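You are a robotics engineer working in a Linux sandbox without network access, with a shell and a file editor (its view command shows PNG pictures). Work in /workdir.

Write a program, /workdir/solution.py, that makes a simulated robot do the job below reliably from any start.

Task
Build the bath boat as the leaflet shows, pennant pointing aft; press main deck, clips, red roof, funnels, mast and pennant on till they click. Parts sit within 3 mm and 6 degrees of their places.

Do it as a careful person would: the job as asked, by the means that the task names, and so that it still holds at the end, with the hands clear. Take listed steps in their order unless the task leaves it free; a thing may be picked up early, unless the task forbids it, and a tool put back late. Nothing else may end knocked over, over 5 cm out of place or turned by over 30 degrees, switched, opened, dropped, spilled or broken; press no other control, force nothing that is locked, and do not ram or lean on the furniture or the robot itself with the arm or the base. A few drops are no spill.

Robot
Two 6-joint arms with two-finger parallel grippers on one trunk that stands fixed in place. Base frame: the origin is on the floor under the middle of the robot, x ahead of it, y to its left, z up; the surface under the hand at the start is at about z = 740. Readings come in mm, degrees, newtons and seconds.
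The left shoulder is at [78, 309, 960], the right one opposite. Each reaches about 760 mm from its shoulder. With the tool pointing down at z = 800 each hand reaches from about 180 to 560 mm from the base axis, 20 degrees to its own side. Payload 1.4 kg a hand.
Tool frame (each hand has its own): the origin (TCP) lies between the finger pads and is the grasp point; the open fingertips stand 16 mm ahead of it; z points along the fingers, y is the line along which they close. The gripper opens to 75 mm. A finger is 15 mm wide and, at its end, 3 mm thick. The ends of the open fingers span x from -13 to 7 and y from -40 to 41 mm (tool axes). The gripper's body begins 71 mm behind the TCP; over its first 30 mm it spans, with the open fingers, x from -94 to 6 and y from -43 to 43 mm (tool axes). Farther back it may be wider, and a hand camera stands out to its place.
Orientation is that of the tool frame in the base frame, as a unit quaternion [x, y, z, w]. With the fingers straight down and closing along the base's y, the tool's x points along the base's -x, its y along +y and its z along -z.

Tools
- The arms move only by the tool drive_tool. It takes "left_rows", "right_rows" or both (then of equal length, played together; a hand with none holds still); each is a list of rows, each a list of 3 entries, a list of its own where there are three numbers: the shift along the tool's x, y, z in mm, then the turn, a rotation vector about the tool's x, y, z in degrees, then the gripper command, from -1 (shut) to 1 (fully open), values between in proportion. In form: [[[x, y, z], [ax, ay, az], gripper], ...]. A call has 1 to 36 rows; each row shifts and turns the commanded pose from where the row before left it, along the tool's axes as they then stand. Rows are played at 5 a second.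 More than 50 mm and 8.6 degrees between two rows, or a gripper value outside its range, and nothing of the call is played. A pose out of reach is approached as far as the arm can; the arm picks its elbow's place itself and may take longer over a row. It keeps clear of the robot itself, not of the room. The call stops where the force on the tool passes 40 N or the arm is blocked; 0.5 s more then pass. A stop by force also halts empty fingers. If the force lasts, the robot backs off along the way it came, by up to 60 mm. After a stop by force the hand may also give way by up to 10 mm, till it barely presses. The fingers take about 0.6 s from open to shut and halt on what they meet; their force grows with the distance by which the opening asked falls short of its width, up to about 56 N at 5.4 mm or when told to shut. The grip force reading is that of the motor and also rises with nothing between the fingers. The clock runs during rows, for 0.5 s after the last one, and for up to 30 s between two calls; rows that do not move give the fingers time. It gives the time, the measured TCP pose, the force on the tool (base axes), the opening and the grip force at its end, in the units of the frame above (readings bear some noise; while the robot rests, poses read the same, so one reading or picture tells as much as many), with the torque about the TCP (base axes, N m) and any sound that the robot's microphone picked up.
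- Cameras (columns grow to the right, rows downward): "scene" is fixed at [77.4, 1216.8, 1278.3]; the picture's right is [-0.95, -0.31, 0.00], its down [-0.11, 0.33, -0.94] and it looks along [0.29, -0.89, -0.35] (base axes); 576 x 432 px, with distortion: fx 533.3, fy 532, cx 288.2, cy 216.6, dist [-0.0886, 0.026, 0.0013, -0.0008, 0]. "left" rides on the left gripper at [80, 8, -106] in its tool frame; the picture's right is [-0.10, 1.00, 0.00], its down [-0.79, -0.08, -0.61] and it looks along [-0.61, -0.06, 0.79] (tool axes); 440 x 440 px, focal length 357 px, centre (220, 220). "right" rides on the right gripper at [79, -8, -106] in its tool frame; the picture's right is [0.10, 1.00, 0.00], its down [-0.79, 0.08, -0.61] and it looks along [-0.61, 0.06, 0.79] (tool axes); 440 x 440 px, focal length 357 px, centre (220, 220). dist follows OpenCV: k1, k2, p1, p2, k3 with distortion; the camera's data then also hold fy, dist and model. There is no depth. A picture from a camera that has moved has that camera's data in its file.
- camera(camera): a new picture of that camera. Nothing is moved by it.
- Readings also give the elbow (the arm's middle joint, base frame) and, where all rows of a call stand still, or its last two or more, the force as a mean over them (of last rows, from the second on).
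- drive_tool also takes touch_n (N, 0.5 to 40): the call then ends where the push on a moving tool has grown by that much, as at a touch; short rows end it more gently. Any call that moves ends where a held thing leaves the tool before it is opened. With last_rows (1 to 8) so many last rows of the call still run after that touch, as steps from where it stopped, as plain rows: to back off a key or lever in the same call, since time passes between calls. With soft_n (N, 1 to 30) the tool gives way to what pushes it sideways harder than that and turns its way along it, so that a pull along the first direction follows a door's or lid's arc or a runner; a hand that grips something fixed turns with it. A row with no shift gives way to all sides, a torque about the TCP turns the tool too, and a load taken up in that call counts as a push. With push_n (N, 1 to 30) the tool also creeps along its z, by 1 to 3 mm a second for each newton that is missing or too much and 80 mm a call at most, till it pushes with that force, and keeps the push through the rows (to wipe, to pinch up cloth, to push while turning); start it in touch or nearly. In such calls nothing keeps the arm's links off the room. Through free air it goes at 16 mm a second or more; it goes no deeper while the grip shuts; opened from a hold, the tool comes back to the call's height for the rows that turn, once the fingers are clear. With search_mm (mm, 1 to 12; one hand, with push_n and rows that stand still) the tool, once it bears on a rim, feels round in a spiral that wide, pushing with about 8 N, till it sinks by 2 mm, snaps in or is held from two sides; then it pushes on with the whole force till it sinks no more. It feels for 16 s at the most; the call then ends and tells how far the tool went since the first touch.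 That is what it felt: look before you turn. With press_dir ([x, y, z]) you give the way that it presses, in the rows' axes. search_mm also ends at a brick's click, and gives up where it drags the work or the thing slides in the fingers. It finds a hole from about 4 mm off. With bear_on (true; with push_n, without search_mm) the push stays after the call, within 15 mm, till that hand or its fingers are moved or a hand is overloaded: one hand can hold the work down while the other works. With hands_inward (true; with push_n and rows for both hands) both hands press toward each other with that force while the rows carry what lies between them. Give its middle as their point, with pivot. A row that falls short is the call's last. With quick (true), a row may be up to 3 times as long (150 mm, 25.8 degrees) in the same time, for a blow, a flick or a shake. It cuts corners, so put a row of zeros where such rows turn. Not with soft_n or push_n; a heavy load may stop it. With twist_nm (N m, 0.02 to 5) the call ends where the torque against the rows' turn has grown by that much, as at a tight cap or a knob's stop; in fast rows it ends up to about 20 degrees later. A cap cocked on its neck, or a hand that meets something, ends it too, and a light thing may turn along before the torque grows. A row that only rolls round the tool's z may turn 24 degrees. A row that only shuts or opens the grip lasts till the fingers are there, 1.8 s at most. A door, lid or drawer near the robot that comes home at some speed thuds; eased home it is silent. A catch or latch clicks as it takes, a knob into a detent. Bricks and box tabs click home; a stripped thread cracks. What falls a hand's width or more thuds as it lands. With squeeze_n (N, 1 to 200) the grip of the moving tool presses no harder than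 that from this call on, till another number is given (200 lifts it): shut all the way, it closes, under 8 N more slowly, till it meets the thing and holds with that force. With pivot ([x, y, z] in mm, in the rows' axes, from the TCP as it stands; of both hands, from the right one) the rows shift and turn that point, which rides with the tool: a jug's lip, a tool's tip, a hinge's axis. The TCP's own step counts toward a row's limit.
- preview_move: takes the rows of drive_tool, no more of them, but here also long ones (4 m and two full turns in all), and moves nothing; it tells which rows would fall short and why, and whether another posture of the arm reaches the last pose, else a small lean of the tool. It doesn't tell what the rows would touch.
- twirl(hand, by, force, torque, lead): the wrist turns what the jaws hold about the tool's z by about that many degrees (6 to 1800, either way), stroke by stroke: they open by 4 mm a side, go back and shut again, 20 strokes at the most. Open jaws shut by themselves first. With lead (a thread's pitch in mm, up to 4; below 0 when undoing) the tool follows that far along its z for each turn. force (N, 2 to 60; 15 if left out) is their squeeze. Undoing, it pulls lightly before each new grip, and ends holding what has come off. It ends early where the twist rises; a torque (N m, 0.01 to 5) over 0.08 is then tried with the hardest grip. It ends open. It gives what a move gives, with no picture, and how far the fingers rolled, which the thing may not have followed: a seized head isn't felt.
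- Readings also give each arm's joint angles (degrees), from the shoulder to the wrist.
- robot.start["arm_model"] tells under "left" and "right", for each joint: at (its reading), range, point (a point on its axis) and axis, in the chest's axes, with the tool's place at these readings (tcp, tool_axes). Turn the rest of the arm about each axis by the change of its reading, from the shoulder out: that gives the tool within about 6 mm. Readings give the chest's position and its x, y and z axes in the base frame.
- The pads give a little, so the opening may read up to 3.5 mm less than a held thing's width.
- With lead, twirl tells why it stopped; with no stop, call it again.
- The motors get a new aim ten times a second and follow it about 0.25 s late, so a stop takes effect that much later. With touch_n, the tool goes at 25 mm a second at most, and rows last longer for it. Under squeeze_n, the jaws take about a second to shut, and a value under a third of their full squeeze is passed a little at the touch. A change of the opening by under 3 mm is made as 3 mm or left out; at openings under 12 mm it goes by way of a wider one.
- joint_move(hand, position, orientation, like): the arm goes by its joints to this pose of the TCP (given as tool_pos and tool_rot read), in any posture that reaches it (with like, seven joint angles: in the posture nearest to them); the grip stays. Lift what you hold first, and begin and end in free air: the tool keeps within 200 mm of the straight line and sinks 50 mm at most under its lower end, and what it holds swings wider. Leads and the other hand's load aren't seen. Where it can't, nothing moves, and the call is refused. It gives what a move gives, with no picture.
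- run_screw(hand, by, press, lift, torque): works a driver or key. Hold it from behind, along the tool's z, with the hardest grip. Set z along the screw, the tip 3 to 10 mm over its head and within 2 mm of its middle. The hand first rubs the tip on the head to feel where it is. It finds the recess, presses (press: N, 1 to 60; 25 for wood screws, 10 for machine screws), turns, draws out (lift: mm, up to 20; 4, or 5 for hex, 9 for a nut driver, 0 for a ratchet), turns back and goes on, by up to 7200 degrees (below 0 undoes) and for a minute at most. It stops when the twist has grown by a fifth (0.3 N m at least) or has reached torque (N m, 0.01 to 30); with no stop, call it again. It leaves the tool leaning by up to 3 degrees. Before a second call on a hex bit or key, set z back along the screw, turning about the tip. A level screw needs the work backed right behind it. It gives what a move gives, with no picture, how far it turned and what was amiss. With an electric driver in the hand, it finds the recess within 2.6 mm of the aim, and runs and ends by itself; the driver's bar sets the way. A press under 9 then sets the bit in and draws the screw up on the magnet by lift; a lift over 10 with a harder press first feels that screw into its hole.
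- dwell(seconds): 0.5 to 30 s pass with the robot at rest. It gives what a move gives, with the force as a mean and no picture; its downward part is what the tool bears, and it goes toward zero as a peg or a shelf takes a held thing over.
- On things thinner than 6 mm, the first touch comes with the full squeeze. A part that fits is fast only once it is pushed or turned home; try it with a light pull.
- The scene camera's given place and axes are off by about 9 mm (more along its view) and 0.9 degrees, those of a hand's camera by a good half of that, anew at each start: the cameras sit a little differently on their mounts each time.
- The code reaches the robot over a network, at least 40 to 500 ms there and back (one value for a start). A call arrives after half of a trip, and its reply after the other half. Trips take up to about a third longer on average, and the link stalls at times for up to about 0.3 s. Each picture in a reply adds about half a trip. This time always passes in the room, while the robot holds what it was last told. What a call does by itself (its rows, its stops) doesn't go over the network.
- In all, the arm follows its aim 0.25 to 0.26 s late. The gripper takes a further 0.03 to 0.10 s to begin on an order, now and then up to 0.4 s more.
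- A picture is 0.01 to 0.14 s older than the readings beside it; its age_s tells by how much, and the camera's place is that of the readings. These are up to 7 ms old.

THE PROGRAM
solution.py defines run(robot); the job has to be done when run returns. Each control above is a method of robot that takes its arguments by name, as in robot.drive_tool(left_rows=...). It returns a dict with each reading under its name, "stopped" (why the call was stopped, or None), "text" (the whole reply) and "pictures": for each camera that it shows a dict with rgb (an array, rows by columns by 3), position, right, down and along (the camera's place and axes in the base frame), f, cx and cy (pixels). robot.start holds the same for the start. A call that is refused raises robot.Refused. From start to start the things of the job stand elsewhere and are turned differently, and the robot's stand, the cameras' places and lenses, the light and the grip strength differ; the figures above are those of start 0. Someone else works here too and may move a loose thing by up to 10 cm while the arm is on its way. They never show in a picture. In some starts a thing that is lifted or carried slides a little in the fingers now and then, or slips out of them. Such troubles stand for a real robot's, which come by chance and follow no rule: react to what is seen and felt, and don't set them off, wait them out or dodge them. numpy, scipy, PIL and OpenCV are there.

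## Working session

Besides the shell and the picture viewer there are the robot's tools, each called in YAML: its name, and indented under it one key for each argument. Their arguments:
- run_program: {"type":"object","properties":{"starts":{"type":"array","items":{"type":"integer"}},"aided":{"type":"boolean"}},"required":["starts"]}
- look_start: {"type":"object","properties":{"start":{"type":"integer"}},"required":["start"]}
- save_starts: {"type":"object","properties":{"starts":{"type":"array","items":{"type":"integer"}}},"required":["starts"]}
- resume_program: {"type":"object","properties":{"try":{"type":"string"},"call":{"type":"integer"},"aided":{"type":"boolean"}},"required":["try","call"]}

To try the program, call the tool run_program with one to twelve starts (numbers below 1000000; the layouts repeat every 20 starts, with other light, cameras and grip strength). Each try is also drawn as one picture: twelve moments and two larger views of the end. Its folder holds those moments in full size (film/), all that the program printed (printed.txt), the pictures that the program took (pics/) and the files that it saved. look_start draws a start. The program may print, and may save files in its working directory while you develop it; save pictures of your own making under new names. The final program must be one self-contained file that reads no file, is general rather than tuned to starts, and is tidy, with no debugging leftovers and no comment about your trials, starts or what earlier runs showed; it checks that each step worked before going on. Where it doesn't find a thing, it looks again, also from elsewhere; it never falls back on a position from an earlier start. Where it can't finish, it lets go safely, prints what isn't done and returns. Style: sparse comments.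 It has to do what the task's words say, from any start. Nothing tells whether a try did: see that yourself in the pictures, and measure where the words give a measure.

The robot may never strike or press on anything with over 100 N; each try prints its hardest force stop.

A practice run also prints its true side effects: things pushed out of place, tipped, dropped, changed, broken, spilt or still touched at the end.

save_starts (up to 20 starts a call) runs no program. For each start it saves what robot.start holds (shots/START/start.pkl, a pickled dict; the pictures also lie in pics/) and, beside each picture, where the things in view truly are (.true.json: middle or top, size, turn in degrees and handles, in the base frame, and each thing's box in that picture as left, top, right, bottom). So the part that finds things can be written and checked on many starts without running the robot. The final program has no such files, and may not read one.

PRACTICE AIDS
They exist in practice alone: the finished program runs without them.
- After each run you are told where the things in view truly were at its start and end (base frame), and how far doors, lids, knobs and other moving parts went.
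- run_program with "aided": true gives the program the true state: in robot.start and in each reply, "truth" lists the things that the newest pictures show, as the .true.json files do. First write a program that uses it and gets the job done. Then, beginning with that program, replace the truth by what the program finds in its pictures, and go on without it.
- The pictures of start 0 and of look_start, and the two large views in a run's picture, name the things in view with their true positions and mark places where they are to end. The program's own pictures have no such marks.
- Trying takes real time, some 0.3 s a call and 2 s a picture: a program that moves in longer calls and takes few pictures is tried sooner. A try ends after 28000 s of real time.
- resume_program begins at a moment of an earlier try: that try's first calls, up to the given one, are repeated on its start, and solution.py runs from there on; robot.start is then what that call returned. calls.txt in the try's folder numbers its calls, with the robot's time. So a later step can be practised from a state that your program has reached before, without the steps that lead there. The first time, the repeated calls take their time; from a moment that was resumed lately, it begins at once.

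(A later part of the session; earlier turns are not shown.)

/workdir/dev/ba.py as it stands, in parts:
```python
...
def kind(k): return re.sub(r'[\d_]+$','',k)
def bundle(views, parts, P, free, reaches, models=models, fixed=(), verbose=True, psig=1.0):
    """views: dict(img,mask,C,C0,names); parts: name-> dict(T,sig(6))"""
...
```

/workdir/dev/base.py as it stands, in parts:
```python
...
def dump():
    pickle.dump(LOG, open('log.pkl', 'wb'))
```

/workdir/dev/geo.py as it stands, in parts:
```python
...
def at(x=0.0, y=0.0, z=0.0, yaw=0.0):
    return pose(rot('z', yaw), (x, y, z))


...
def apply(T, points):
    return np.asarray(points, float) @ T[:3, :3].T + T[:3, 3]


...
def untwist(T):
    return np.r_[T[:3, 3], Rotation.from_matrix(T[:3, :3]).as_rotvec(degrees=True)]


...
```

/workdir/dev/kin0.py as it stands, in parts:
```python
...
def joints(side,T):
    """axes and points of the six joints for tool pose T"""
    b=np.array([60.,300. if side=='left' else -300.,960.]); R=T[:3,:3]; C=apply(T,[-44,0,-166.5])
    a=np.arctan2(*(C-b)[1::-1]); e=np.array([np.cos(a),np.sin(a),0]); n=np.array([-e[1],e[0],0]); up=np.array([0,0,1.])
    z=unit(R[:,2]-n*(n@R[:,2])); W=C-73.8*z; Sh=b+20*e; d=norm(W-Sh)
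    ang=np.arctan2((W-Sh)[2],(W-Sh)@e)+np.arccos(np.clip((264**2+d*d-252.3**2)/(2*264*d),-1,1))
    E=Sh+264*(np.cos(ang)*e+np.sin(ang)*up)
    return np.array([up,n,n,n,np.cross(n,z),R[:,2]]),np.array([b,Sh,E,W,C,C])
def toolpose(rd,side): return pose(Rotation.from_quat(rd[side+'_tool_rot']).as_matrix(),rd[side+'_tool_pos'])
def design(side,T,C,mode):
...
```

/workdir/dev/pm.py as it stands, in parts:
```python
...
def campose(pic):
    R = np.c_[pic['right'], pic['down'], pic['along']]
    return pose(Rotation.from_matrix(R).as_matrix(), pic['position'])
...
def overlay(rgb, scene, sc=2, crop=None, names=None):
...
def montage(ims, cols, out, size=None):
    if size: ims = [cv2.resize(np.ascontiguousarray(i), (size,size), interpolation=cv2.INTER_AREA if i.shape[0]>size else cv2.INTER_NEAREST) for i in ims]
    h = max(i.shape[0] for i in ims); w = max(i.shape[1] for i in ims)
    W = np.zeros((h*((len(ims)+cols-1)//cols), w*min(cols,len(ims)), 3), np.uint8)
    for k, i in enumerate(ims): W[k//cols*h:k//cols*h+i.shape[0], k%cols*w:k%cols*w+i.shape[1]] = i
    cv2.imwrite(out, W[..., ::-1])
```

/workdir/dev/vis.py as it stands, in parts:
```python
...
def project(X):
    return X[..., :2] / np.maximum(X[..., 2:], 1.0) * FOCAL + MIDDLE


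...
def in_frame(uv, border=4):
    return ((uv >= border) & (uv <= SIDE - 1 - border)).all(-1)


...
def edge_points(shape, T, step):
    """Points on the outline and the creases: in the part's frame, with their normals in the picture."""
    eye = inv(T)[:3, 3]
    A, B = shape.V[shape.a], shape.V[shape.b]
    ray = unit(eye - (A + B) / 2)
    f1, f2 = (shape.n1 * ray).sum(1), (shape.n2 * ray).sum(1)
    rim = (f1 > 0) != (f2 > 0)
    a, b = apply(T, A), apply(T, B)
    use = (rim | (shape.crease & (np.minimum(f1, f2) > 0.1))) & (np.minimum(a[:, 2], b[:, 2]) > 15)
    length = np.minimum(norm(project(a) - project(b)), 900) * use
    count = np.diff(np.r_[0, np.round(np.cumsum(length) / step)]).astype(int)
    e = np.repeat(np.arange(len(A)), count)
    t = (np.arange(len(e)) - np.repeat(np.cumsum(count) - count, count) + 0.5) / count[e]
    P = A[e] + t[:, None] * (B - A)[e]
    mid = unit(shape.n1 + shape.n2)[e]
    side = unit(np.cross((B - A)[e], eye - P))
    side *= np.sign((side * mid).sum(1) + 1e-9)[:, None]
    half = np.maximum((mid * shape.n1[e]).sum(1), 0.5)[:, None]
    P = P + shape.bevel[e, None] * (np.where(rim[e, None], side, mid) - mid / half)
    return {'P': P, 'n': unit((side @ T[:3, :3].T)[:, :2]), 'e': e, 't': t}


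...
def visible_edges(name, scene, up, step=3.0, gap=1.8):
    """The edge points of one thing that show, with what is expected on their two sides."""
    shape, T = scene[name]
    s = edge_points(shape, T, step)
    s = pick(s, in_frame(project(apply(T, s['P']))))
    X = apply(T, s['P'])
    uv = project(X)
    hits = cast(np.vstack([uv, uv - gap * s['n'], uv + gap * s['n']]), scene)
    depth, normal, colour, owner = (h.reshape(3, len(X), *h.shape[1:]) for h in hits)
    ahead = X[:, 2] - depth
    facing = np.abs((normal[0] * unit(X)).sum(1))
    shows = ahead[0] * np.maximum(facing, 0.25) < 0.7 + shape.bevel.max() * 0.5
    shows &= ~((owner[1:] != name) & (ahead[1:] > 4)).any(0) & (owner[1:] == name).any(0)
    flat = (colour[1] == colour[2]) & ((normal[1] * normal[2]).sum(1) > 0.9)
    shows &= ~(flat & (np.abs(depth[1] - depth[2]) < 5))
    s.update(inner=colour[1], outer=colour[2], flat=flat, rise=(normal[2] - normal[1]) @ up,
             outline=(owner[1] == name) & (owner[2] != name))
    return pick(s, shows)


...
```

View /tmp/m.png

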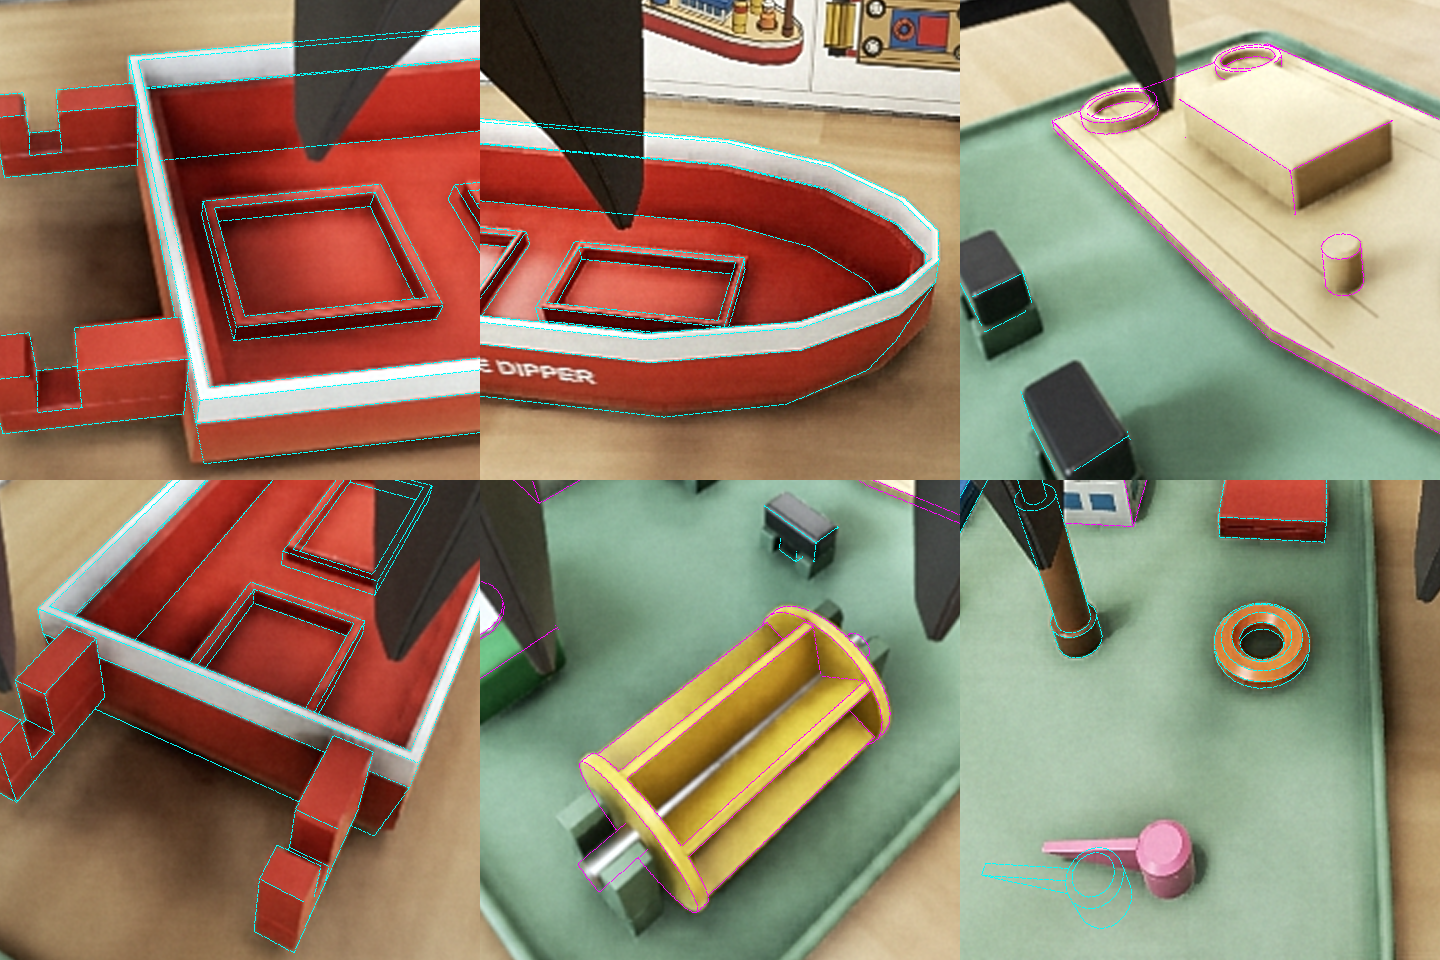

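```bash
cd /workdir/dev; export OMP_NUM_THREADS=1 OPENBLAS_NUM_THREADS=1; cat > ba4.py <<'E'
from kin0 import *
L=pickle.load(open('../runs/005_start3/log.pkl','rb')); views,parts,P=pickle.load(open('ba3.pkl','rb'))
parts['pennant']['T']=at(495,-330,745,-90); parts['pennant']['T0']=parts['pennant']['T'].copy(); P['pen_r']=7
for k in P:
    if k.startswith('pen'): P[k]=P0[k]
bundle(views,parts,P,[],[8,6,4])
S=bundle(views,parts,P,list(P),[4,3,3,2,2,2],psig=1.5)
print({k:round(float(v),1) for k,v in P.items()})
for k in('pennant','wheel','hull','deck','mast','funnel1','funnel2'): print(k,untwist(inv(parts[k]['T0'])@parts[k]['T']))
pickle.dump((views,parts,P),open('ba4.pkl','wb'))
V={v['i']:v for v in views}
def close(name,n,off=(0,0,8),h=45):
    c=[]
    for v in views:
        X=apply(inv(v['C'])@parts[name]['T'],off); uv=project(X)
        if X[2]>50 and in_frame(uv,30) and not v['mask'][int(uv[1]),int(uv[0])]: c.append((X[2],v['i'],uv))
    c.sort(key=lambda t:t[0])
    return [overlay(L[i]['pic']['rgb'],{k:(S[kind(k)],inv(V[i]['C'])@p['T']) for k,p in parts.items()},4,(439-uv[0],439-uv[1],h)) for d,i,uv in c[:n]]
montage(close('pennant',4)+close('clip1',2)+close('clip2',2)+close('motor',2,h=70)+close('green',2,(0,0,22),60),4,'/tmp/m.png',360)
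E
time python3 ba4.py
```

```text
{'ballast': 0.3, 'motor': 0.6, 'wheel': 0.37, 'cabin': 0.15, 'clip': 0.43, 'deck': 0.31, 'hull': 0.35, 'sun': 0.25, 'house': 0.15, 'crown': 0.35, 'green': 0.32, 'funnel': 0.2, 'roof': 0.16, 'ring': 0.15, 'orange': 0.28, 'mast': 0.25, 'pennant': 1.12, 'blue': 0.39}
{'ballast': 0.26, 'motor': 0.43, 'wheel': 0.28, 'cabin': 0.1, 'clip': 0.31, 'deck': 0.2, 'hull': 0.24, 'sun': 0.22, 'house': 0.12, 'crown': 0.23, 'green': 0.24, 'funnel': 0.17, 'roof': 0.14, 'ring': 0.11, 'orange': 0.21, 'mast': 0.21, 'pennant': 0.52, 'blue': 0.2}
{'bal_l': 61.1, 'bal_w': 30.1, 'bal_h': 19.3, 'mot_l': 47.4, 'mot_w': 35.4, 'mot_h': 22.1, 'mot_r': 11.6, 'cab_l': 76.6, 'cab_w': 48.7, 'cab_h': 30.5, 'hou_l': 35.5, 'hou_h': 26.6, 'roof_l': 42.3, 'roof_h': 11.6, 'sun_l': 83.2, 'sun_w': 55.2, 'sun_h': 11.6, 'sun_bx': 19.9, 'sun_bl': 26.6, 'sun_bh': 21.4, 'sun_px': -21.9, 'sun_pr': 6.7, 'sun_ph': 23.7, 'ring_r': 16.3, 'ring_i': 7.7, 'ring_h': 8.8, 'cr_r': 12.4, 'cr_i': 5.5, 'cr_h': 13.5, 'fun_r': 10.0, 'fun_h': 55.5, 'fun_pr': 5.5, 'fun_ph': 64.9, 'fun_b0': 35.7, 'fun_b1': 45.6, 'mast_r': 5.8, 'mast_br': 7.8, 'mast_bh': 12.0, 'mast_h': 69.3, 'mast_pr': 3.2, 'mast_ph': 82.0, 'pen_r': 6.9, 'pen_h': 18.1, 'pen_l': 29.7, 'pen_z0': 4.9, 'pen_z1': 17.3, 'pen_z2': 15.4, 'sai_r0': 10.4, 'sai_r1': 11.1, 'sai_z1': 15.8, 'sai_z2': 23.3, 'sai_hr': 9.5, 'sai_hz': 39.2, 'wh_r': 21.9, 'wh_y': 33.0, 'wh_t': 3.2, 'wh_ar': 3.9, 'wh_ay': 46.8, 'wh_pr': 20.9, 'cl_l': 25.4, 'cl_w': 11.6, 'cl_z': 7.1, 'cl_h': 17.2, 'cl_t': 8.2, 'd_x0': -116.8, 'd_y0': 50.8, 'd_x1': 32.9, 'd_x2': 76.8, 'd_y2': 40.1, 'd_x3': 105.4, 'd_y3': 21.9, 'd_x4': 116.2, 'd_y4': 6.7, 'd_t': 3.9, 'd_bx': -32.0, 'd_bl': 67.6, 'd_bw': 40.8, 'd_bh': 19.5, 'd_ax': -99.8, 'd_ay': 29.7, 'd_fx': 65.2, 'd_ro': 14.2, 'd_ri': 11.7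, 'd_rh': 8.5, 'd_px': 33.2, 'd_py': 28.0, 'd_pr': 4.8, 'd_ph': 15.0, 'd_mx': 98.3, 'd_mr': 3.4, 'd_mh': 14.1, 'h_x0': -99.8, 'h_y0': 55.0, 'h_x1': 53.8, 'h_x2': 98.7, 'h_y2': 44.1, 'h_x3': 128.8, 'h_y3': 25.1, 'h_x4': 140.8, 'h_y4': 8.0, 'h_h': 43.6, 'h_wz': 33.5, 'h_t': 2.4, 'h_lz': 32.2, 'h_lt': 2.9, 'h_fz': 4.6, 'h_bi': 5.4, 'h_bb': 1.3, 'h_it': 5.8, 'h_sz': 11.6, 'h_mx': -53.7, 'h_ml': 55.4, 'h_mw': 43.4, 'h_bx': 32.7, 'h_bl': 71.3, 'h_bw': 37.4, 'h_st': 2.9, 'f_y': 40.0, 'f_w': 9.9, 'f_x0': -141.5, 'f_s': -127.6, 'f_sw': 9.9, 'f_z0': 16.1, 'f_z1': 24.7, 'f_z2': 41.2, 't_l': 300.0, 't_w': 280.0, 't_h': 12.0}
pennant [-0.58  0.27  0.    0.    0.    0.51]
wheel [-0.02  0.02  0.31 -0.   -0.    0.03]
hull [ 0.    0.67  0.   -0.01 -0.01 -0.3 ]
deck [-0.    0.06 -0.    0.    0.    0.06]
mast [-0.08  0.17  0.   -0.   -0.    0.05]
funnel1 [-0.14  0.24  0.    0.   -0.   -0.07]
funnel2 [-0.11  0.23  0.01  0.   -0.    0.04]
real	0m26.308s
user	0m26.135s
sys	0m0.300s
```

View /tmp/m.png

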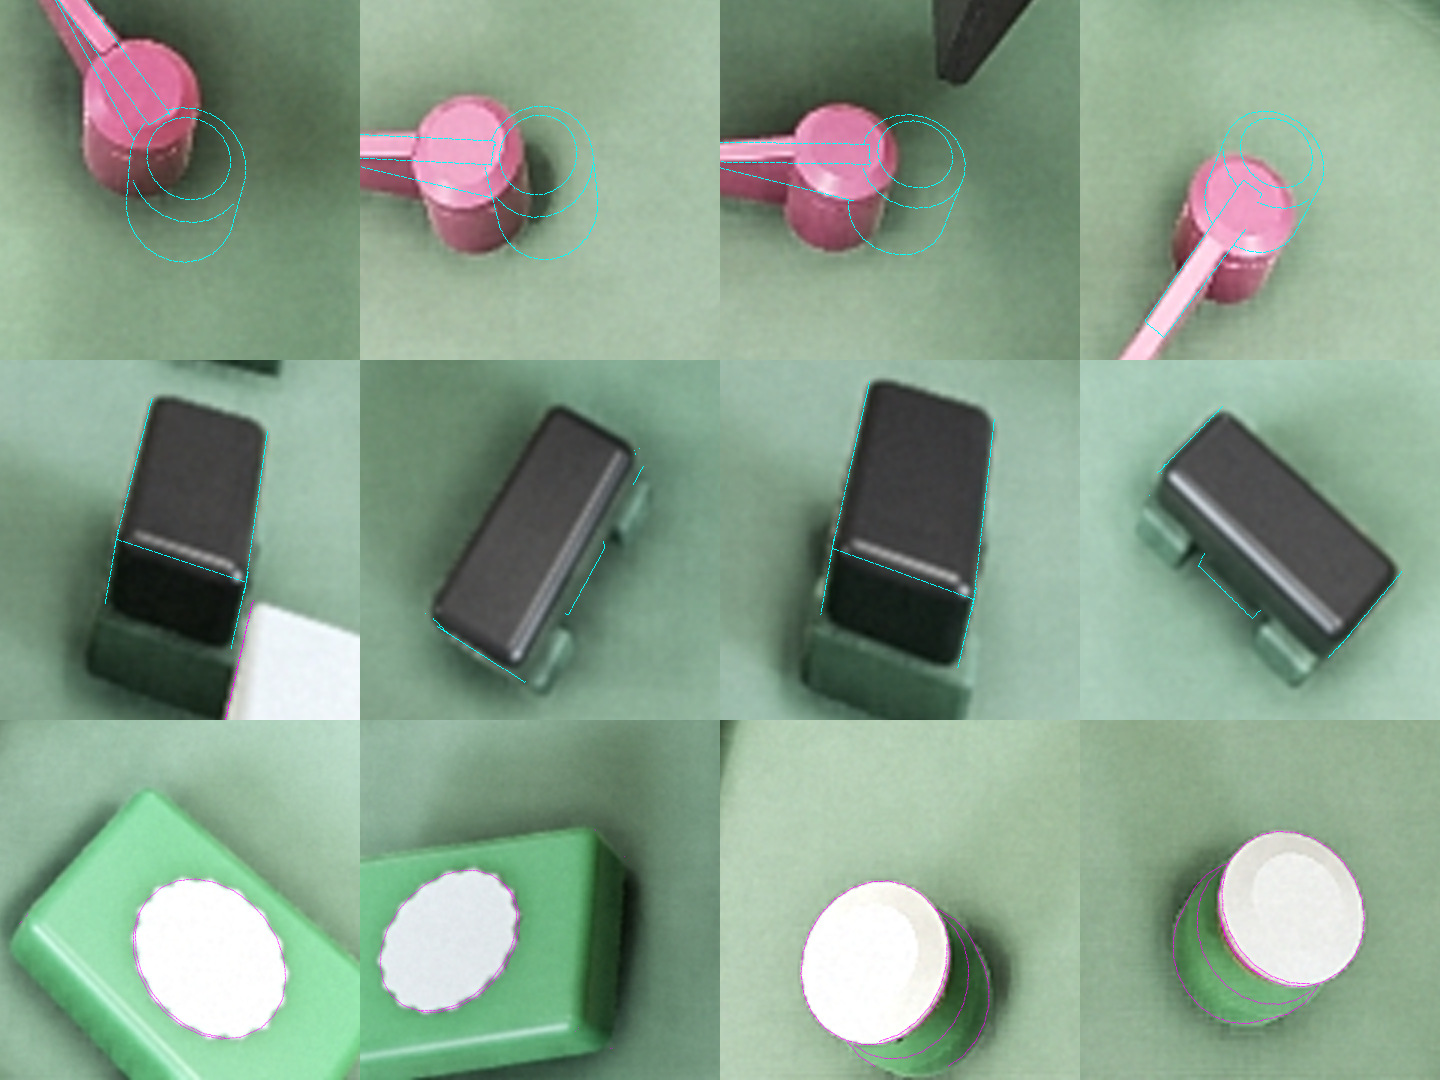

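```bash
cd /workdir/dev; export OMP_NUM_THREADS=1 OPENBLAS_NUM_THREADS=1; python3 - <<'E'
s=open('vis.py').read()
s=s.replace("""    P = P + shape.bevel[e, None] * (np.where(rim[e, None], side, mid) - mid / half)
    return {'P': P, 'n':""","""    rounded = P + shape.bevel[e, None] * (np.where(rim[e, None], side, mid) - mid / half)
    return {'P': rounded, 'sharp': P, 'n':""")
s=s.replace("""    X = apply(T, s['P'])
    uv = project(X)
    hits""","""    X = apply(T, s['sharp'])
    uv = project(X)
    hits""")
s=s.replace("< 0.7 + shape.bevel.max() * 0.5","< 0.7")
open('vis.py','w').write(s)
s=open('ba4.py').read()
s=s.replace("at(495,-330,745,-90)","at(495,-321,745,-90)").replace("'ba3.pkl'","'ba4.pkl'").replace("bundle(views,parts,P,[],[8,6,4])","P.update(pen_z1=18,pen_z2=16,pen_h=20,pen_l=33)\nbundle(views,parts,P,[],[8,6,4])")
open('ba4.py','w').write(s)
E
time python3 ba4.py
```

```text
{'ballast': 0.29, 'motor': 0.51, 'wheel': 0.37, 'cabin': 0.14, 'clip': 0.41, 'deck': 0.31, 'hull': 0.31, 'sun': 0.25, 'house': 0.15, 'crown': 0.28, 'green': 0.31, 'funnel': 0.2, 'roof': 0.16, 'ring': 0.16, 'orange': 0.32, 'mast': 0.23, 'pennant': 0.44, 'blue': 0.39}
{'ballast': 0.24, 'motor': 0.39, 'wheel': 0.27, 'cabin': 0.1, 'clip': 0.3, 'deck': 0.2, 'hull': 0.22, 'sun': 0.23, 'house': 0.12, 'crown': 0.22, 'funnel': 0.17, 'roof': 0.14, 'ring': 0.11, 'green': 0.24, 'orange': 0.22, 'mast': 0.21, 'pennant': 0.19, 'blue': 0.19}
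{'bal_l': 61.1, 'bal_w': 30.1, 'bal_h': 19.3, 'mot_l': 47.4, 'mot_w': 35.4, 'mot_h': 22.3, 'mot_r': 11.6, 'cab_l': 76.6, 'cab_w': 48.7, 'cab_h': 30.5, 'hou_l': 35.5, 'hou_h': 26.6, 'roof_l': 42.3, 'roof_h': 11.6, 'sun_l': 83.2, 'sun_w': 55.3, 'sun_h': 11.6, 'sun_bx': 19.9, 'sun_bl': 26.6, 'sun_bh': 21.4, 'sun_px': -21.9, 'sun_pr': 6.7, 'sun_ph': 23.7, 'ring_r': 16.3, 'ring_i': 7.7, 'ring_h': 8.8, 'cr_r': 12.4, 'cr_i': 5.4, 'cr_h': 13.5, 'fun_r': 10.0, 'fun_h': 55.5, 'fun_pr': 5.5, 'fun_ph': 65.0, 'fun_b0': 35.7, 'fun_b1': 45.6, 'mast_r': 5.8, 'mast_br': 7.8, 'mast_bh': 12.0, 'mast_h': 69.4, 'mast_pr': 3.2, 'mast_ph': 82.0, 'pen_r': 7.0, 'pen_h': 20.2, 'pen_l': 32.8, 'pen_z0': 2.5, 'pen_z1': 19.0, 'pen_z2': 11.6, 'sai_r0': 10.4, 'sai_r1': 11.1, 'sai_z1': 17.0, 'sai_z2': 23.3, 'sai_hr': 9.5, 'sai_hz': 39.2, 'wh_r': 21.8, 'wh_y': 33.0, 'wh_t': 3.2, 'wh_ar': 4.0, 'wh_ay': 46.8, 'wh_pr': 20.9, 'cl_l': 25.4, 'cl_w': 11.6, 'cl_z': 7.1, 'cl_h': 17.2, 'cl_t': 8.1, 'd_x0': -116.8, 'd_y0': 50.8, 'd_x1': 32.9, 'd_x2': 76.8, 'd_y2': 40.1, 'd_x3': 105.4, 'd_y3': 21.9, 'd_x4': 116.1, 'd_y4': 6.7, 'd_t': 3.9, 'd_bx': -32.1, 'd_bl': 67.6, 'd_bw': 40.8, 'd_bh': 19.5, 'd_ax': -99.6, 'd_ay': 29.6, 'd_fx': 65.2, 'd_ro': 14.2, 'd_ri': 11.7, 'd_rh': 8.4, 'd_px': 33.2, 'd_py': 28.0, 'd_pr': 4.8, 'd_ph': 15.0, 'd_mx': 98.3, 'd_mr': 3.4, 'd_mh': 14.1, 'h_x0': -99.8, 'h_y0': 55.0, 'h_x1': 53.8, 'h_x2': 98.8, 'h_y2': 44.1, 'h_x3': 128.8, 'h_y3': 25.1, 'h_x4': 140.8, 'h_y4': 8.0, 'h_h': 43.7, 'h_wz': 33.5, 'h_t': 2.4, 'h_lz': 32.2, 'h_lt': 2.8, 'h_fz': 4.6, 'h_bi': 5.9, 'h_bb': 0.1, 'h_it': 5.3, 'h_sz': 11.7, 'h_mx': -53.7, 'h_ml': 55.4, 'h_mw': 43.3, 'h_bx': 32.7, 'h_bl': 71.2, 'h_bw': 37.3, 'h_st': 2.9, 'f_y': 39.9, 'f_w': 10.0, 'f_x0': -141.5, 'f_s': -127.6, 'f_sw': 10.0, 'f_z0': 16.1, 'f_z1': 24.7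, 'f_z2': 41.3, 't_l': 300.0, 't_w': 280.0, 't_h': 12.0}
pennant [-1.02 -0.03  0.    0.   -0.    0.48]
wheel [-0.03  0.04  0.4  -0.    0.    0.01]
hull [ 0.    0.66  0.   -0.01 -0.01 -0.3 ]
deck [ 0.    0.06 -0.    0.    0.    0.06]
mast [-0.09  0.16  0.   -0.   -0.    0.05]
funnel1 [-0.15  0.24  0.    0.   -0.   -0.08]
funnel2 [-0.1   0.23  0.01  0.   -0.    0.05]
real	0m27.764s
user	0m27.588s
sys	0m0.308s
```

View /tmp/m.png

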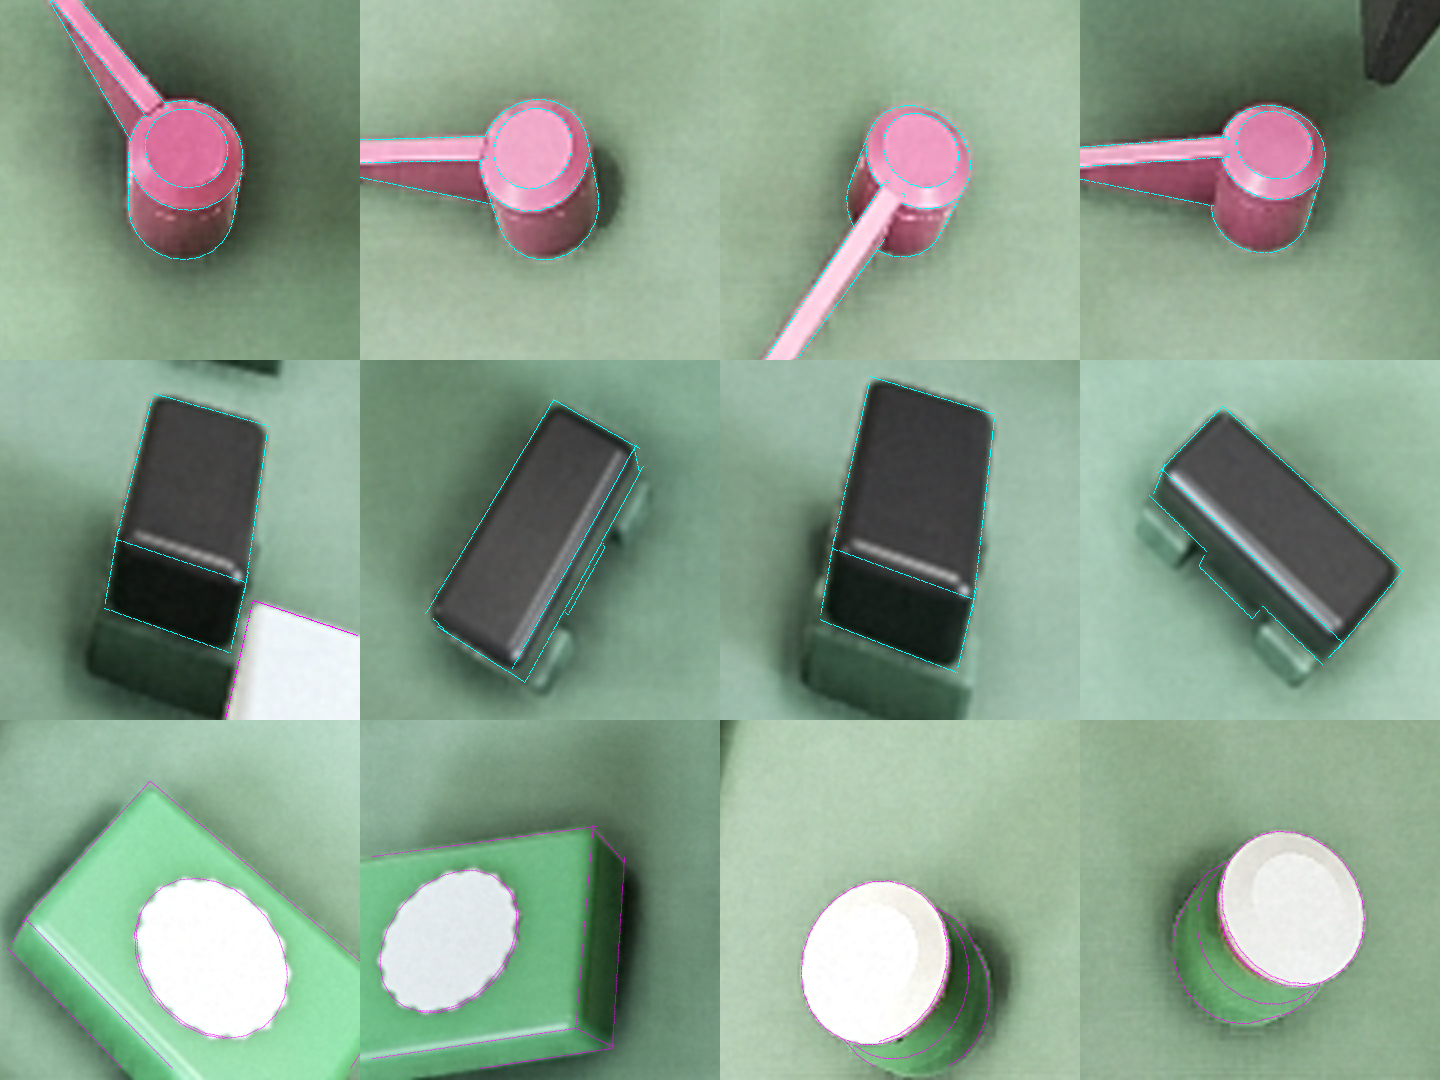

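```bash
cd /workdir/dev; export OMP_NUM_THREADS=1 OPENBLAS_NUM_THREADS=1; cat > kin1.py <<'E'
from kin0 import *
L=pickle.load(open('../runs/005_start3/log.pkl','rb')); views,parts,P=pickle.load(open('ba4.pkl','rb'))
for side in('left','right'):
    vs=[v for v in views if L[v['i']]['cam']==side]
    for mode in(0,1,2):
        D=[];Y=[];w=np.array([1,1,1,4,4,4.])
        for v in vs:
            l=L[v['i']];C=campose(l['pic']);d,sig=design(side,toolpose(l['rd'],side),C,mode);D.append(d*w[:,None]);Y.append(untwist(inv(C)@v['C'])*w)
        D=np.vstack(D);Y=np.concatenate(Y);x=np.linalg.solve(D.T@D+np.diag(sig**-2),D.T@Y);r=(Y-D@x).reshape(-1,6)/w
        print(side,mode,x,r.std(0))
    # residual in joint space
    for v,rr in zip(vs,r):
        l=L[v['i']];C=campose(l['pic']);T=toolpose(l['rd'],side);A,Pt=joints(side,T);R=C[:3,:3]
        J=np.c_[np.radians(np.cross(A,C[:3,3]-Pt))@R,A@R].T
        print(v['i'],l['tag'][:6].ljust(6),rr,np.linalg.solve(J,rr),np.array(l['rd'][side+'_joint angles']).round().astype(int)[[0,1,3,4,5,6]])
E
python3 kin1.py
```

```text
left 0 [-0.61  0.79 -1.03  1.03 -1.13  6.56 -3.72 -0.35  0.03 -0.93  0.77] [1.31 1.04 0.87 0.2  0.13 0.12]
left 1 [-0.62  0.12  0.77  1.12 -1.13  6.57 -4.15 -0.14 -0.01 -0.92  0.77  0.48 -2.38  3.2   1.26] [1.22 1.06 0.87 0.16 0.13 0.11]
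left 2 [-0.32 -0.55  0.57  0.6  -1.15  7.72 -5.15  0.05 -0.09 -1.15  0.96  0.27 -0.21  1.85  2.84  4.54 -2.76  0.04] [0.45 0.54 0.45 0.14 0.13 0.09]
4 ballas [-0.15 -0.18  0.69 -0.17  0.07  0.02] [-0.02 -0.03  0.11 -0.19  0.15 -0.05] [-18  36  94  50  90 -73]
5 ballas [-0.88  0.61  0.38 -0.   -0.08  0.05] [-0.17  0.04 -0.08  0.06  0.03 -0.08] [-21  40  85  54  90 -21]
6 ballas [-0.29  0.19 -0.08  0.3  -0.1   0.01] [-0.02  0.22 -0.26  0.29  0.19  0.05] [-25  40  86  54  90  30]
7 motor  [ 0.19 -0.3  -0.53  0.01  0.15 -0.09] [ 0.11  0.   -0.06  0.01 -0.03 -0.06] [ -5  32  99  49  90 -60]
8 motor  [-0.51  0.55  0.43 -0.06 -0.1   0.04] [-0.11  0.07 -0.15  0.04  0.06 -0.02] [-9 36 92 51 90 -9]
9 motor  [ 0.65  0.61 -0.45  0.33 -0.13  0.  ] [ 0.12  0.08 -0.13  0.27  0.27  0.2 ] [-14  34  96  50  90  41]
10 wheel  [ 0.52 -0.02 -0.54  0.1   0.16 -0.01] [ 0.08  0.05 -0.13  0.05 -0.15 -0.03] [  9  39  85  56  90 -46]
11 wheel  [-0.54  0.73 -0.05  0.1   0.06  0.14] [-0.11  0.15 -0.33  0.28 -0.14 -0.04] [ 4 42 79 58 90  4]
12 wheel  [-0.47 -0.48 -0.54 -0.18 -0.07  0.06] [-0.15 -0.11  0.05 -0.08 -0.13 -0.06] [-2 38 87 55 90 53]
13 clipa  [ 0.39 -0.7  -0.54 -0.03  0.08 -0.11] [ 0.13  0.03 -0.08  0.03  0.03 -0.  ] [  0  57  55  68  90 -54]
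14 clipa  [-0.09  0.42  0.03  0.06 -0.16  0.11] [-0.06  0.09 -0.2   0.18  0.04  0.12] [-3 46 76 49 89 -3]
15 clipa  [ 0.46 -0.48 -0.28 -0.13 -0.17  0.03] [-0.03 -0.32  0.57 -0.42 -0.    0.1 ] [-6 58 54 68 90 48]
16 clipb  [-0.1   0.06  0.14  0.01 -0.02 -0.06] [-0.01  0.06 -0.09  0.09  0.01 -0.05] [ -6  57  55  68  90 -61]
17 clipb  [-0.65 -0.15  0.13  0.1  -0.09 -0.01] [-0.08  0.05  0.    0.06  0.03 -0.03] [-10  47  72  51  88 -11]
18 clipb  [-0.19 -0.38  0.04 -0.   -0.18  0.04] [-0.05 -0.02  0.11 -0.16  0.1   0.09] [-13  61  48  71  90  42]
19 cabin  [-0.06 -0.53  0.19 -0.08 -0.02 -0.07] [ 0.05  0.02  0.03 -0.02  0.1   0.  ] [-14  53  62  65  90 -69]
20 cabin  [-0.59  0.06  0.84 -0.06 -0.07  0.02] [-0.09  0.08 -0.04 -0.08  0.06 -0.04] [-17  62  46  72  90 -17]
21 cabin  [-0.36 -0.96 -0.06  0.27 -0.06  0.04] [-0.08  0.07  0.12  0.04  0.15 -0.01] [-22  59  52  69  90  33]
22 deckaf [ 0.82 -0.72 -0.31 -0.03  0.1  -0.17] [ 0.16 -0.08  0.25 -0.16  0.09 -0.05] [-15  63  44  54  85 -14]
23 deckaf [ 0.13 -0.36 -0.01  0.09  0.02 -0.12] [ 0.04 -0.05  0.19 -0.12  0.11 -0.09] [ -6  54  62  43 112  45]
24 deckmi [-0.21 -0.54  0.77  0.01 -0.06 -0.13] [-0.05  0.2  -0.21  0.13  0.02 -0.06] [-17  65  41  63  62 -67]
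25 deckmi [-0.05 -0.1  -0.41 -0.11  0.11 -0.04] [ 0.02 -0.25  0.4  -0.28 -0.04 -0.08] [-7 57 55 48 88 -5]
26 deckmi [-0.21  0.37 -0.11 -0.03  0.07 -0.1 ] [ 0.   -0.05 -0.    0.03 -0.02 -0.11] [  3  56  58  50 116  56]
27 deckbo [ 0.01  0.37  0.17  0.01 -0.01  0.04] [-0.04 -0.02 -0.02  0.01 -0.03 -0.01] [ -9  57  55  52  64 -58]
28 deckbo [-0.01  0.45 -0.25  0.    0.2  -0.05] [ 0.02 -0.02 -0.09  0.1  -0.12 -0.15] [ 1 57 54 48 91  3]
29 deckbo [ 0.63  0.95 -0.46  0.02 -0.1  -0.01] [ 0.03 -0.27  0.3  -0.11  0.07  0.12] [ 11  62  46  59 117  64]
30 stern  [ 0.52 -0.41 -0.82  0.08  0.34  0.18] [ 0.08 -0.19  0.33 -0.33 -0.32 -0.  ] [ 16  53  61  58  84 -37]
31 stern  [-0.15 -0.22  0.09  0.01  0.01  0.22] [-0.08  0.05 -0.04  0.03 -0.15  0.09] [16 52 62 56 93 17]
32 stern  [ 0.12 -0.77 -0.09 -0.15 -0.05  0.12] [-0.09 -0.11  0.22 -0.16 -0.15  0.03] [11 60 47 72 90 68]
33 hull   [ 0.92  1.19  0.67 -0.33  0.22 -0.03] [ 0.16 -0.02 -0.17 -0.02 -0.29  0.  ] [17 63 43 70 90 35]
34 hull   [ 0.44  0.51  0.94 -0.13 -0.16 -0.1 ] [ 0.1  -0.48  0.95 -0.68 -0.12  0.14] [17 67 34 82 94 89]
right 0 [-1.01  1.86 -3.22  3.53 -2.3  -3.61 -2.14 -1.96  0.54  0.57 -0.49] [1.54 1.17 1.24 0.16 0.12 0.15]
right 1 [-1.01  1.39 -2.65  3.37 -2.3  -3.61 -1.96 -2.19  0.62  0.57 -0.49  0.3  -0.58  1.15 -2.24] [1.52 1.22 1.14 0.15 0.13 0.16]
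right 2 [-0.89 -0.05 -0.95  2.39 -2.31 -3.11 -1.29 -3.66  0.46  0.47 -0.42  0.23  0.6   0.66  0.07  7.1  -0.38 -1.72] [0.52 0.65 0.57 0.12 0.12 0.15]
39 bow    [ 0.31 -0.87  0.78  0.17 -0.11 -0.31] [ 0.07  0.36 -0.31  0.24  0.19 -0.05] [ 34  40  75  48 101  33]
40 bow    [-0.27 -0.12 -0.12  0.22 -0.07 -0.18] [ 0.03  0.07 -0.04  0.05  0.27 -0.09] [ 25  39  77  46  80 -28]
41 green  [ 0.05  0.35 -0.24 -0.11  0.   -0.18] [ 0.03  0.04 -0.24  0.25  0.15 -0.12] [15 35 93 52 90 70]
42 green  [-0.82  0.13  0.82 -0.07 -0.23  0.01] [-0.14  0.09 -0.06 -0.06  0.19  0.01] [19 42 83 56 90 19]
43 green  [-0.74 -0.97  0.11  0.22 -0.13  0.14] [-0.16  0.2  -0.06  0.03  0.14  0.03] [ 24  41  84  56  90 -30]
44 blue   [ 0.1   1.15 -0.33 -0.    0.01  0.23] [-0.11 -0.06 -0.14  0.11 -0.11  0.06] [-10  34  96  50  90  45]
45 blue   [ 0.23  0.57 -0.01 -0.13 -0.09  0.19] [-0.03 -0.02 -0.12  0.03 -0.07  0.18] [-4 37 91 52 90 -4]
46 blue   [ 0.17  0.07 -0.47  0.09  0.03  0.3 ] [-0.06  0.11 -0.23  0.34 -0.03  0.16] [  1  33  97  50  90 -54]
47 pennan [ 0.41  0.13 -0.82 -0.06  0.19 -0.02] [ 0.09 -0.08 -0.06 -0.01 -0.05 -0.05] [-2 46 74 60 90 54]
48 pennan [-0.3   0.52  0.08 -0.13 -0.17  0.15] [-0.09  0.01 -0.15  0.01  0.03  0.14] [ 2 50 67 62 90  2]
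49 pennan [-0.33 -0.84 -0.42  0.09 -0.02  0.26] [-0.16  0.15 -0.18  0.2  -0.01  0.07] [  5  47  73  60  90 -50]
50 crown  [-0.16  0.26  0.13 -0.1   0.03 -0.05] [-0.02 -0.01 -0.04  0.01  0.09 -0.08] [12 48 70 61 90 67]
51 crown  [-0.97  0.4   0.6  -0.17 -0.11  0.07] [-0.15  0.02 -0.06 -0.12  0.07 -0.02] [14 54 61 66 90 15]
52 crown  [-0.14 -0.83  0.05  0.26 -0.15  0.19] [-0.09  0.18 -0.08  0.08  0.18  0.15] [ 18  52  64  64  90 -37]
53 funnel [-0.28 -0.79  1.13  0.05 -0.1  -0.08] [-0.1   0.07  0.14 -0.11 -0.02 -0.04] [ 24  54  50  69 119  77]
54 funnel [-0.43 -0.51  0.04 -0.02  0.08 -0.15] [-0.   -0.05  0.19 -0.15  0.03 -0.17] [15 43 70 47 95 14]
55 funnel [ 0.4   0.66  0.28  0.07  0.02 -0.21] [ 0.13 -0.11  0.14 -0.11  0.16 -0.04] [  9  49  60  57  76 -44]
56 mast   [ 0.    0.12 -0.4   0.13  0.14  0.06] [-0.   -0.05  0.07 -0.07 -0.19 -0.05] [  7  51  55  64 108  60]
57 mast   [ 1.02  0.19 -0.06 -0.05  0.16 -0.06] [ 0.15 -0.04  0.02 -0.03 -0.04 -0.  ] [ 3 42 72 46 91  3]
58 mast   [ 0.62  0.98  0.35 -0.03  0.06 -0.15] [ 0.14 -0.21  0.24 -0.13  0.02  0.  ] [ -1  49  59  60  74 -54]
59 ring   [ 0.78 -0.66 -0.98  0.12  0.2  -0.01] [ 0.16 -0.01  0.03 -0.04 -0.17  0.02] [-2 54 53 68 98 53]
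60 ring   [ 1.24 -0.35  0.43 -0.03  0.1  -0.01] [ 0.15 -0.04  0.19 -0.17 -0.05  0.08] [-5 48 63 59 90 -4]
61 ring   [ 0.57  0.72  1.07 -0.11  0.12 -0.03] [ 0.15 -0.08  0.15 -0.06 -0.12  0.05] [ -8  56  48  71  81 -62]
62 roof   [-0.5   0.47  0.01  0.1   0.12  0.13] [-0.08 -0.22  0.35 -0.27 -0.2  -0.1 ] [ 10  54  51  61 117  62]
63 roof   [-0.65  0.32 -0.3  -0.14  0.01  0.11] [-0.11 -0.12  0.07 -0.07 -0.14 -0.02] [-4 50 58 52 89 -4]
64 roof   [ 0.17  0.48  0.98 -0.24 -0.04 -0.09] [ 0.06 -0.25  0.38 -0.3  -0.23  0.11] [-28  59  45  71  51 -81]
65 house  [-0.08 -1.53 -0.56  0.01  0.07 -0.12] [ 0.1   0.02  0.27 -0.19  0.01 -0.  ] [ 26  59  45  69 129  78]
66 house  [-0.5   0.2  -0.3  -0.14 -0.04  0.03] [-0.06 -0.19  0.24 -0.19 -0.02 -0.02] [ 4 53 52 54 92  4]
67 house  [ 0.01  0.6  -0.88 -0.06 -0.12 -0.04] [-0.07 -0.2   0.16 -0.08 -0.02  0.03] [ -9  56  47  62  63 -60]
68 sun    [ 0.34 -1.07 -0.06  0.06  0.23 -0.11] [ 0.08 -0.21  0.63 -0.37 -0.09 -0.14] [14 60 39 62 95 13]
69 sun    [-0.35  0.18 -1.04  0.02 -0.18 -0.06] [-0.1  -0.13  0.12 -0.1   0.09  0.02] [  2  52  56  53  67 -49]
```

View /workdir/start0/pics/000_scene.png

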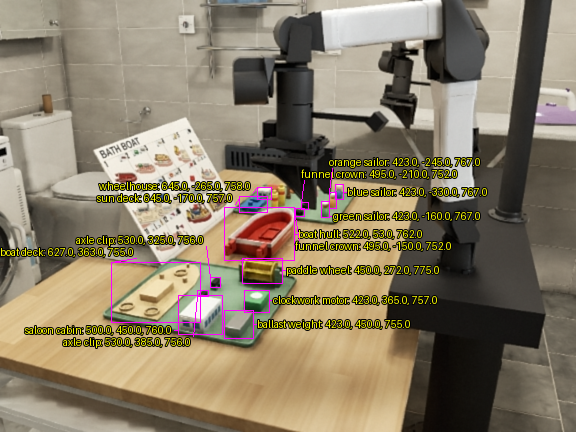

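```bash
cd /workdir/dev; export OMP_NUM_THREADS=1 OPENBLAS_NUM_THREADS=1; python3 - <<'E'
from kin0 import *
ims=[]
for s in (0,4):
    L=pickle.load(open(f'../runs/007_start{s}/log.pkl','rb'))
    for l in L:
        if l['tag']=='grip' and l['cam']==('left' if s==0 else 'right'):
            print(s,l['cam'],l['rd'][l['cam']+'_opening']); ims.append(l['pic']['rgb'][::-1,::-1])
montage(ims,3,'/tmp/m.png',480)
L=pickle.load(open('../runs/006_start0/log.pkl','rb'))
for i,l in enumerate(L): print(i,l['tag'],l['cam'],l['rd']['left_opening'],l['rd']['right_opening'])
montage([l['pic']['rgb'][::-1,::-1] for l in L][:12],4,'/tmp/m2.png',380)
E
```

```text
0 left 75.1
0 left 38.0
0 left 0.0
4 right 75.1
4 right 38.0
4 right 0.0
0 side right 75.1 75.1
1 grip left 75.1 75.1
2 side right 0.0 75.1
3 grip left 0.0 75.1
4 side right 75.1 75.1
5 grip left 75.1 75.1
6 side right 0.0 75.1
7 grip left 0.0 75.1
```

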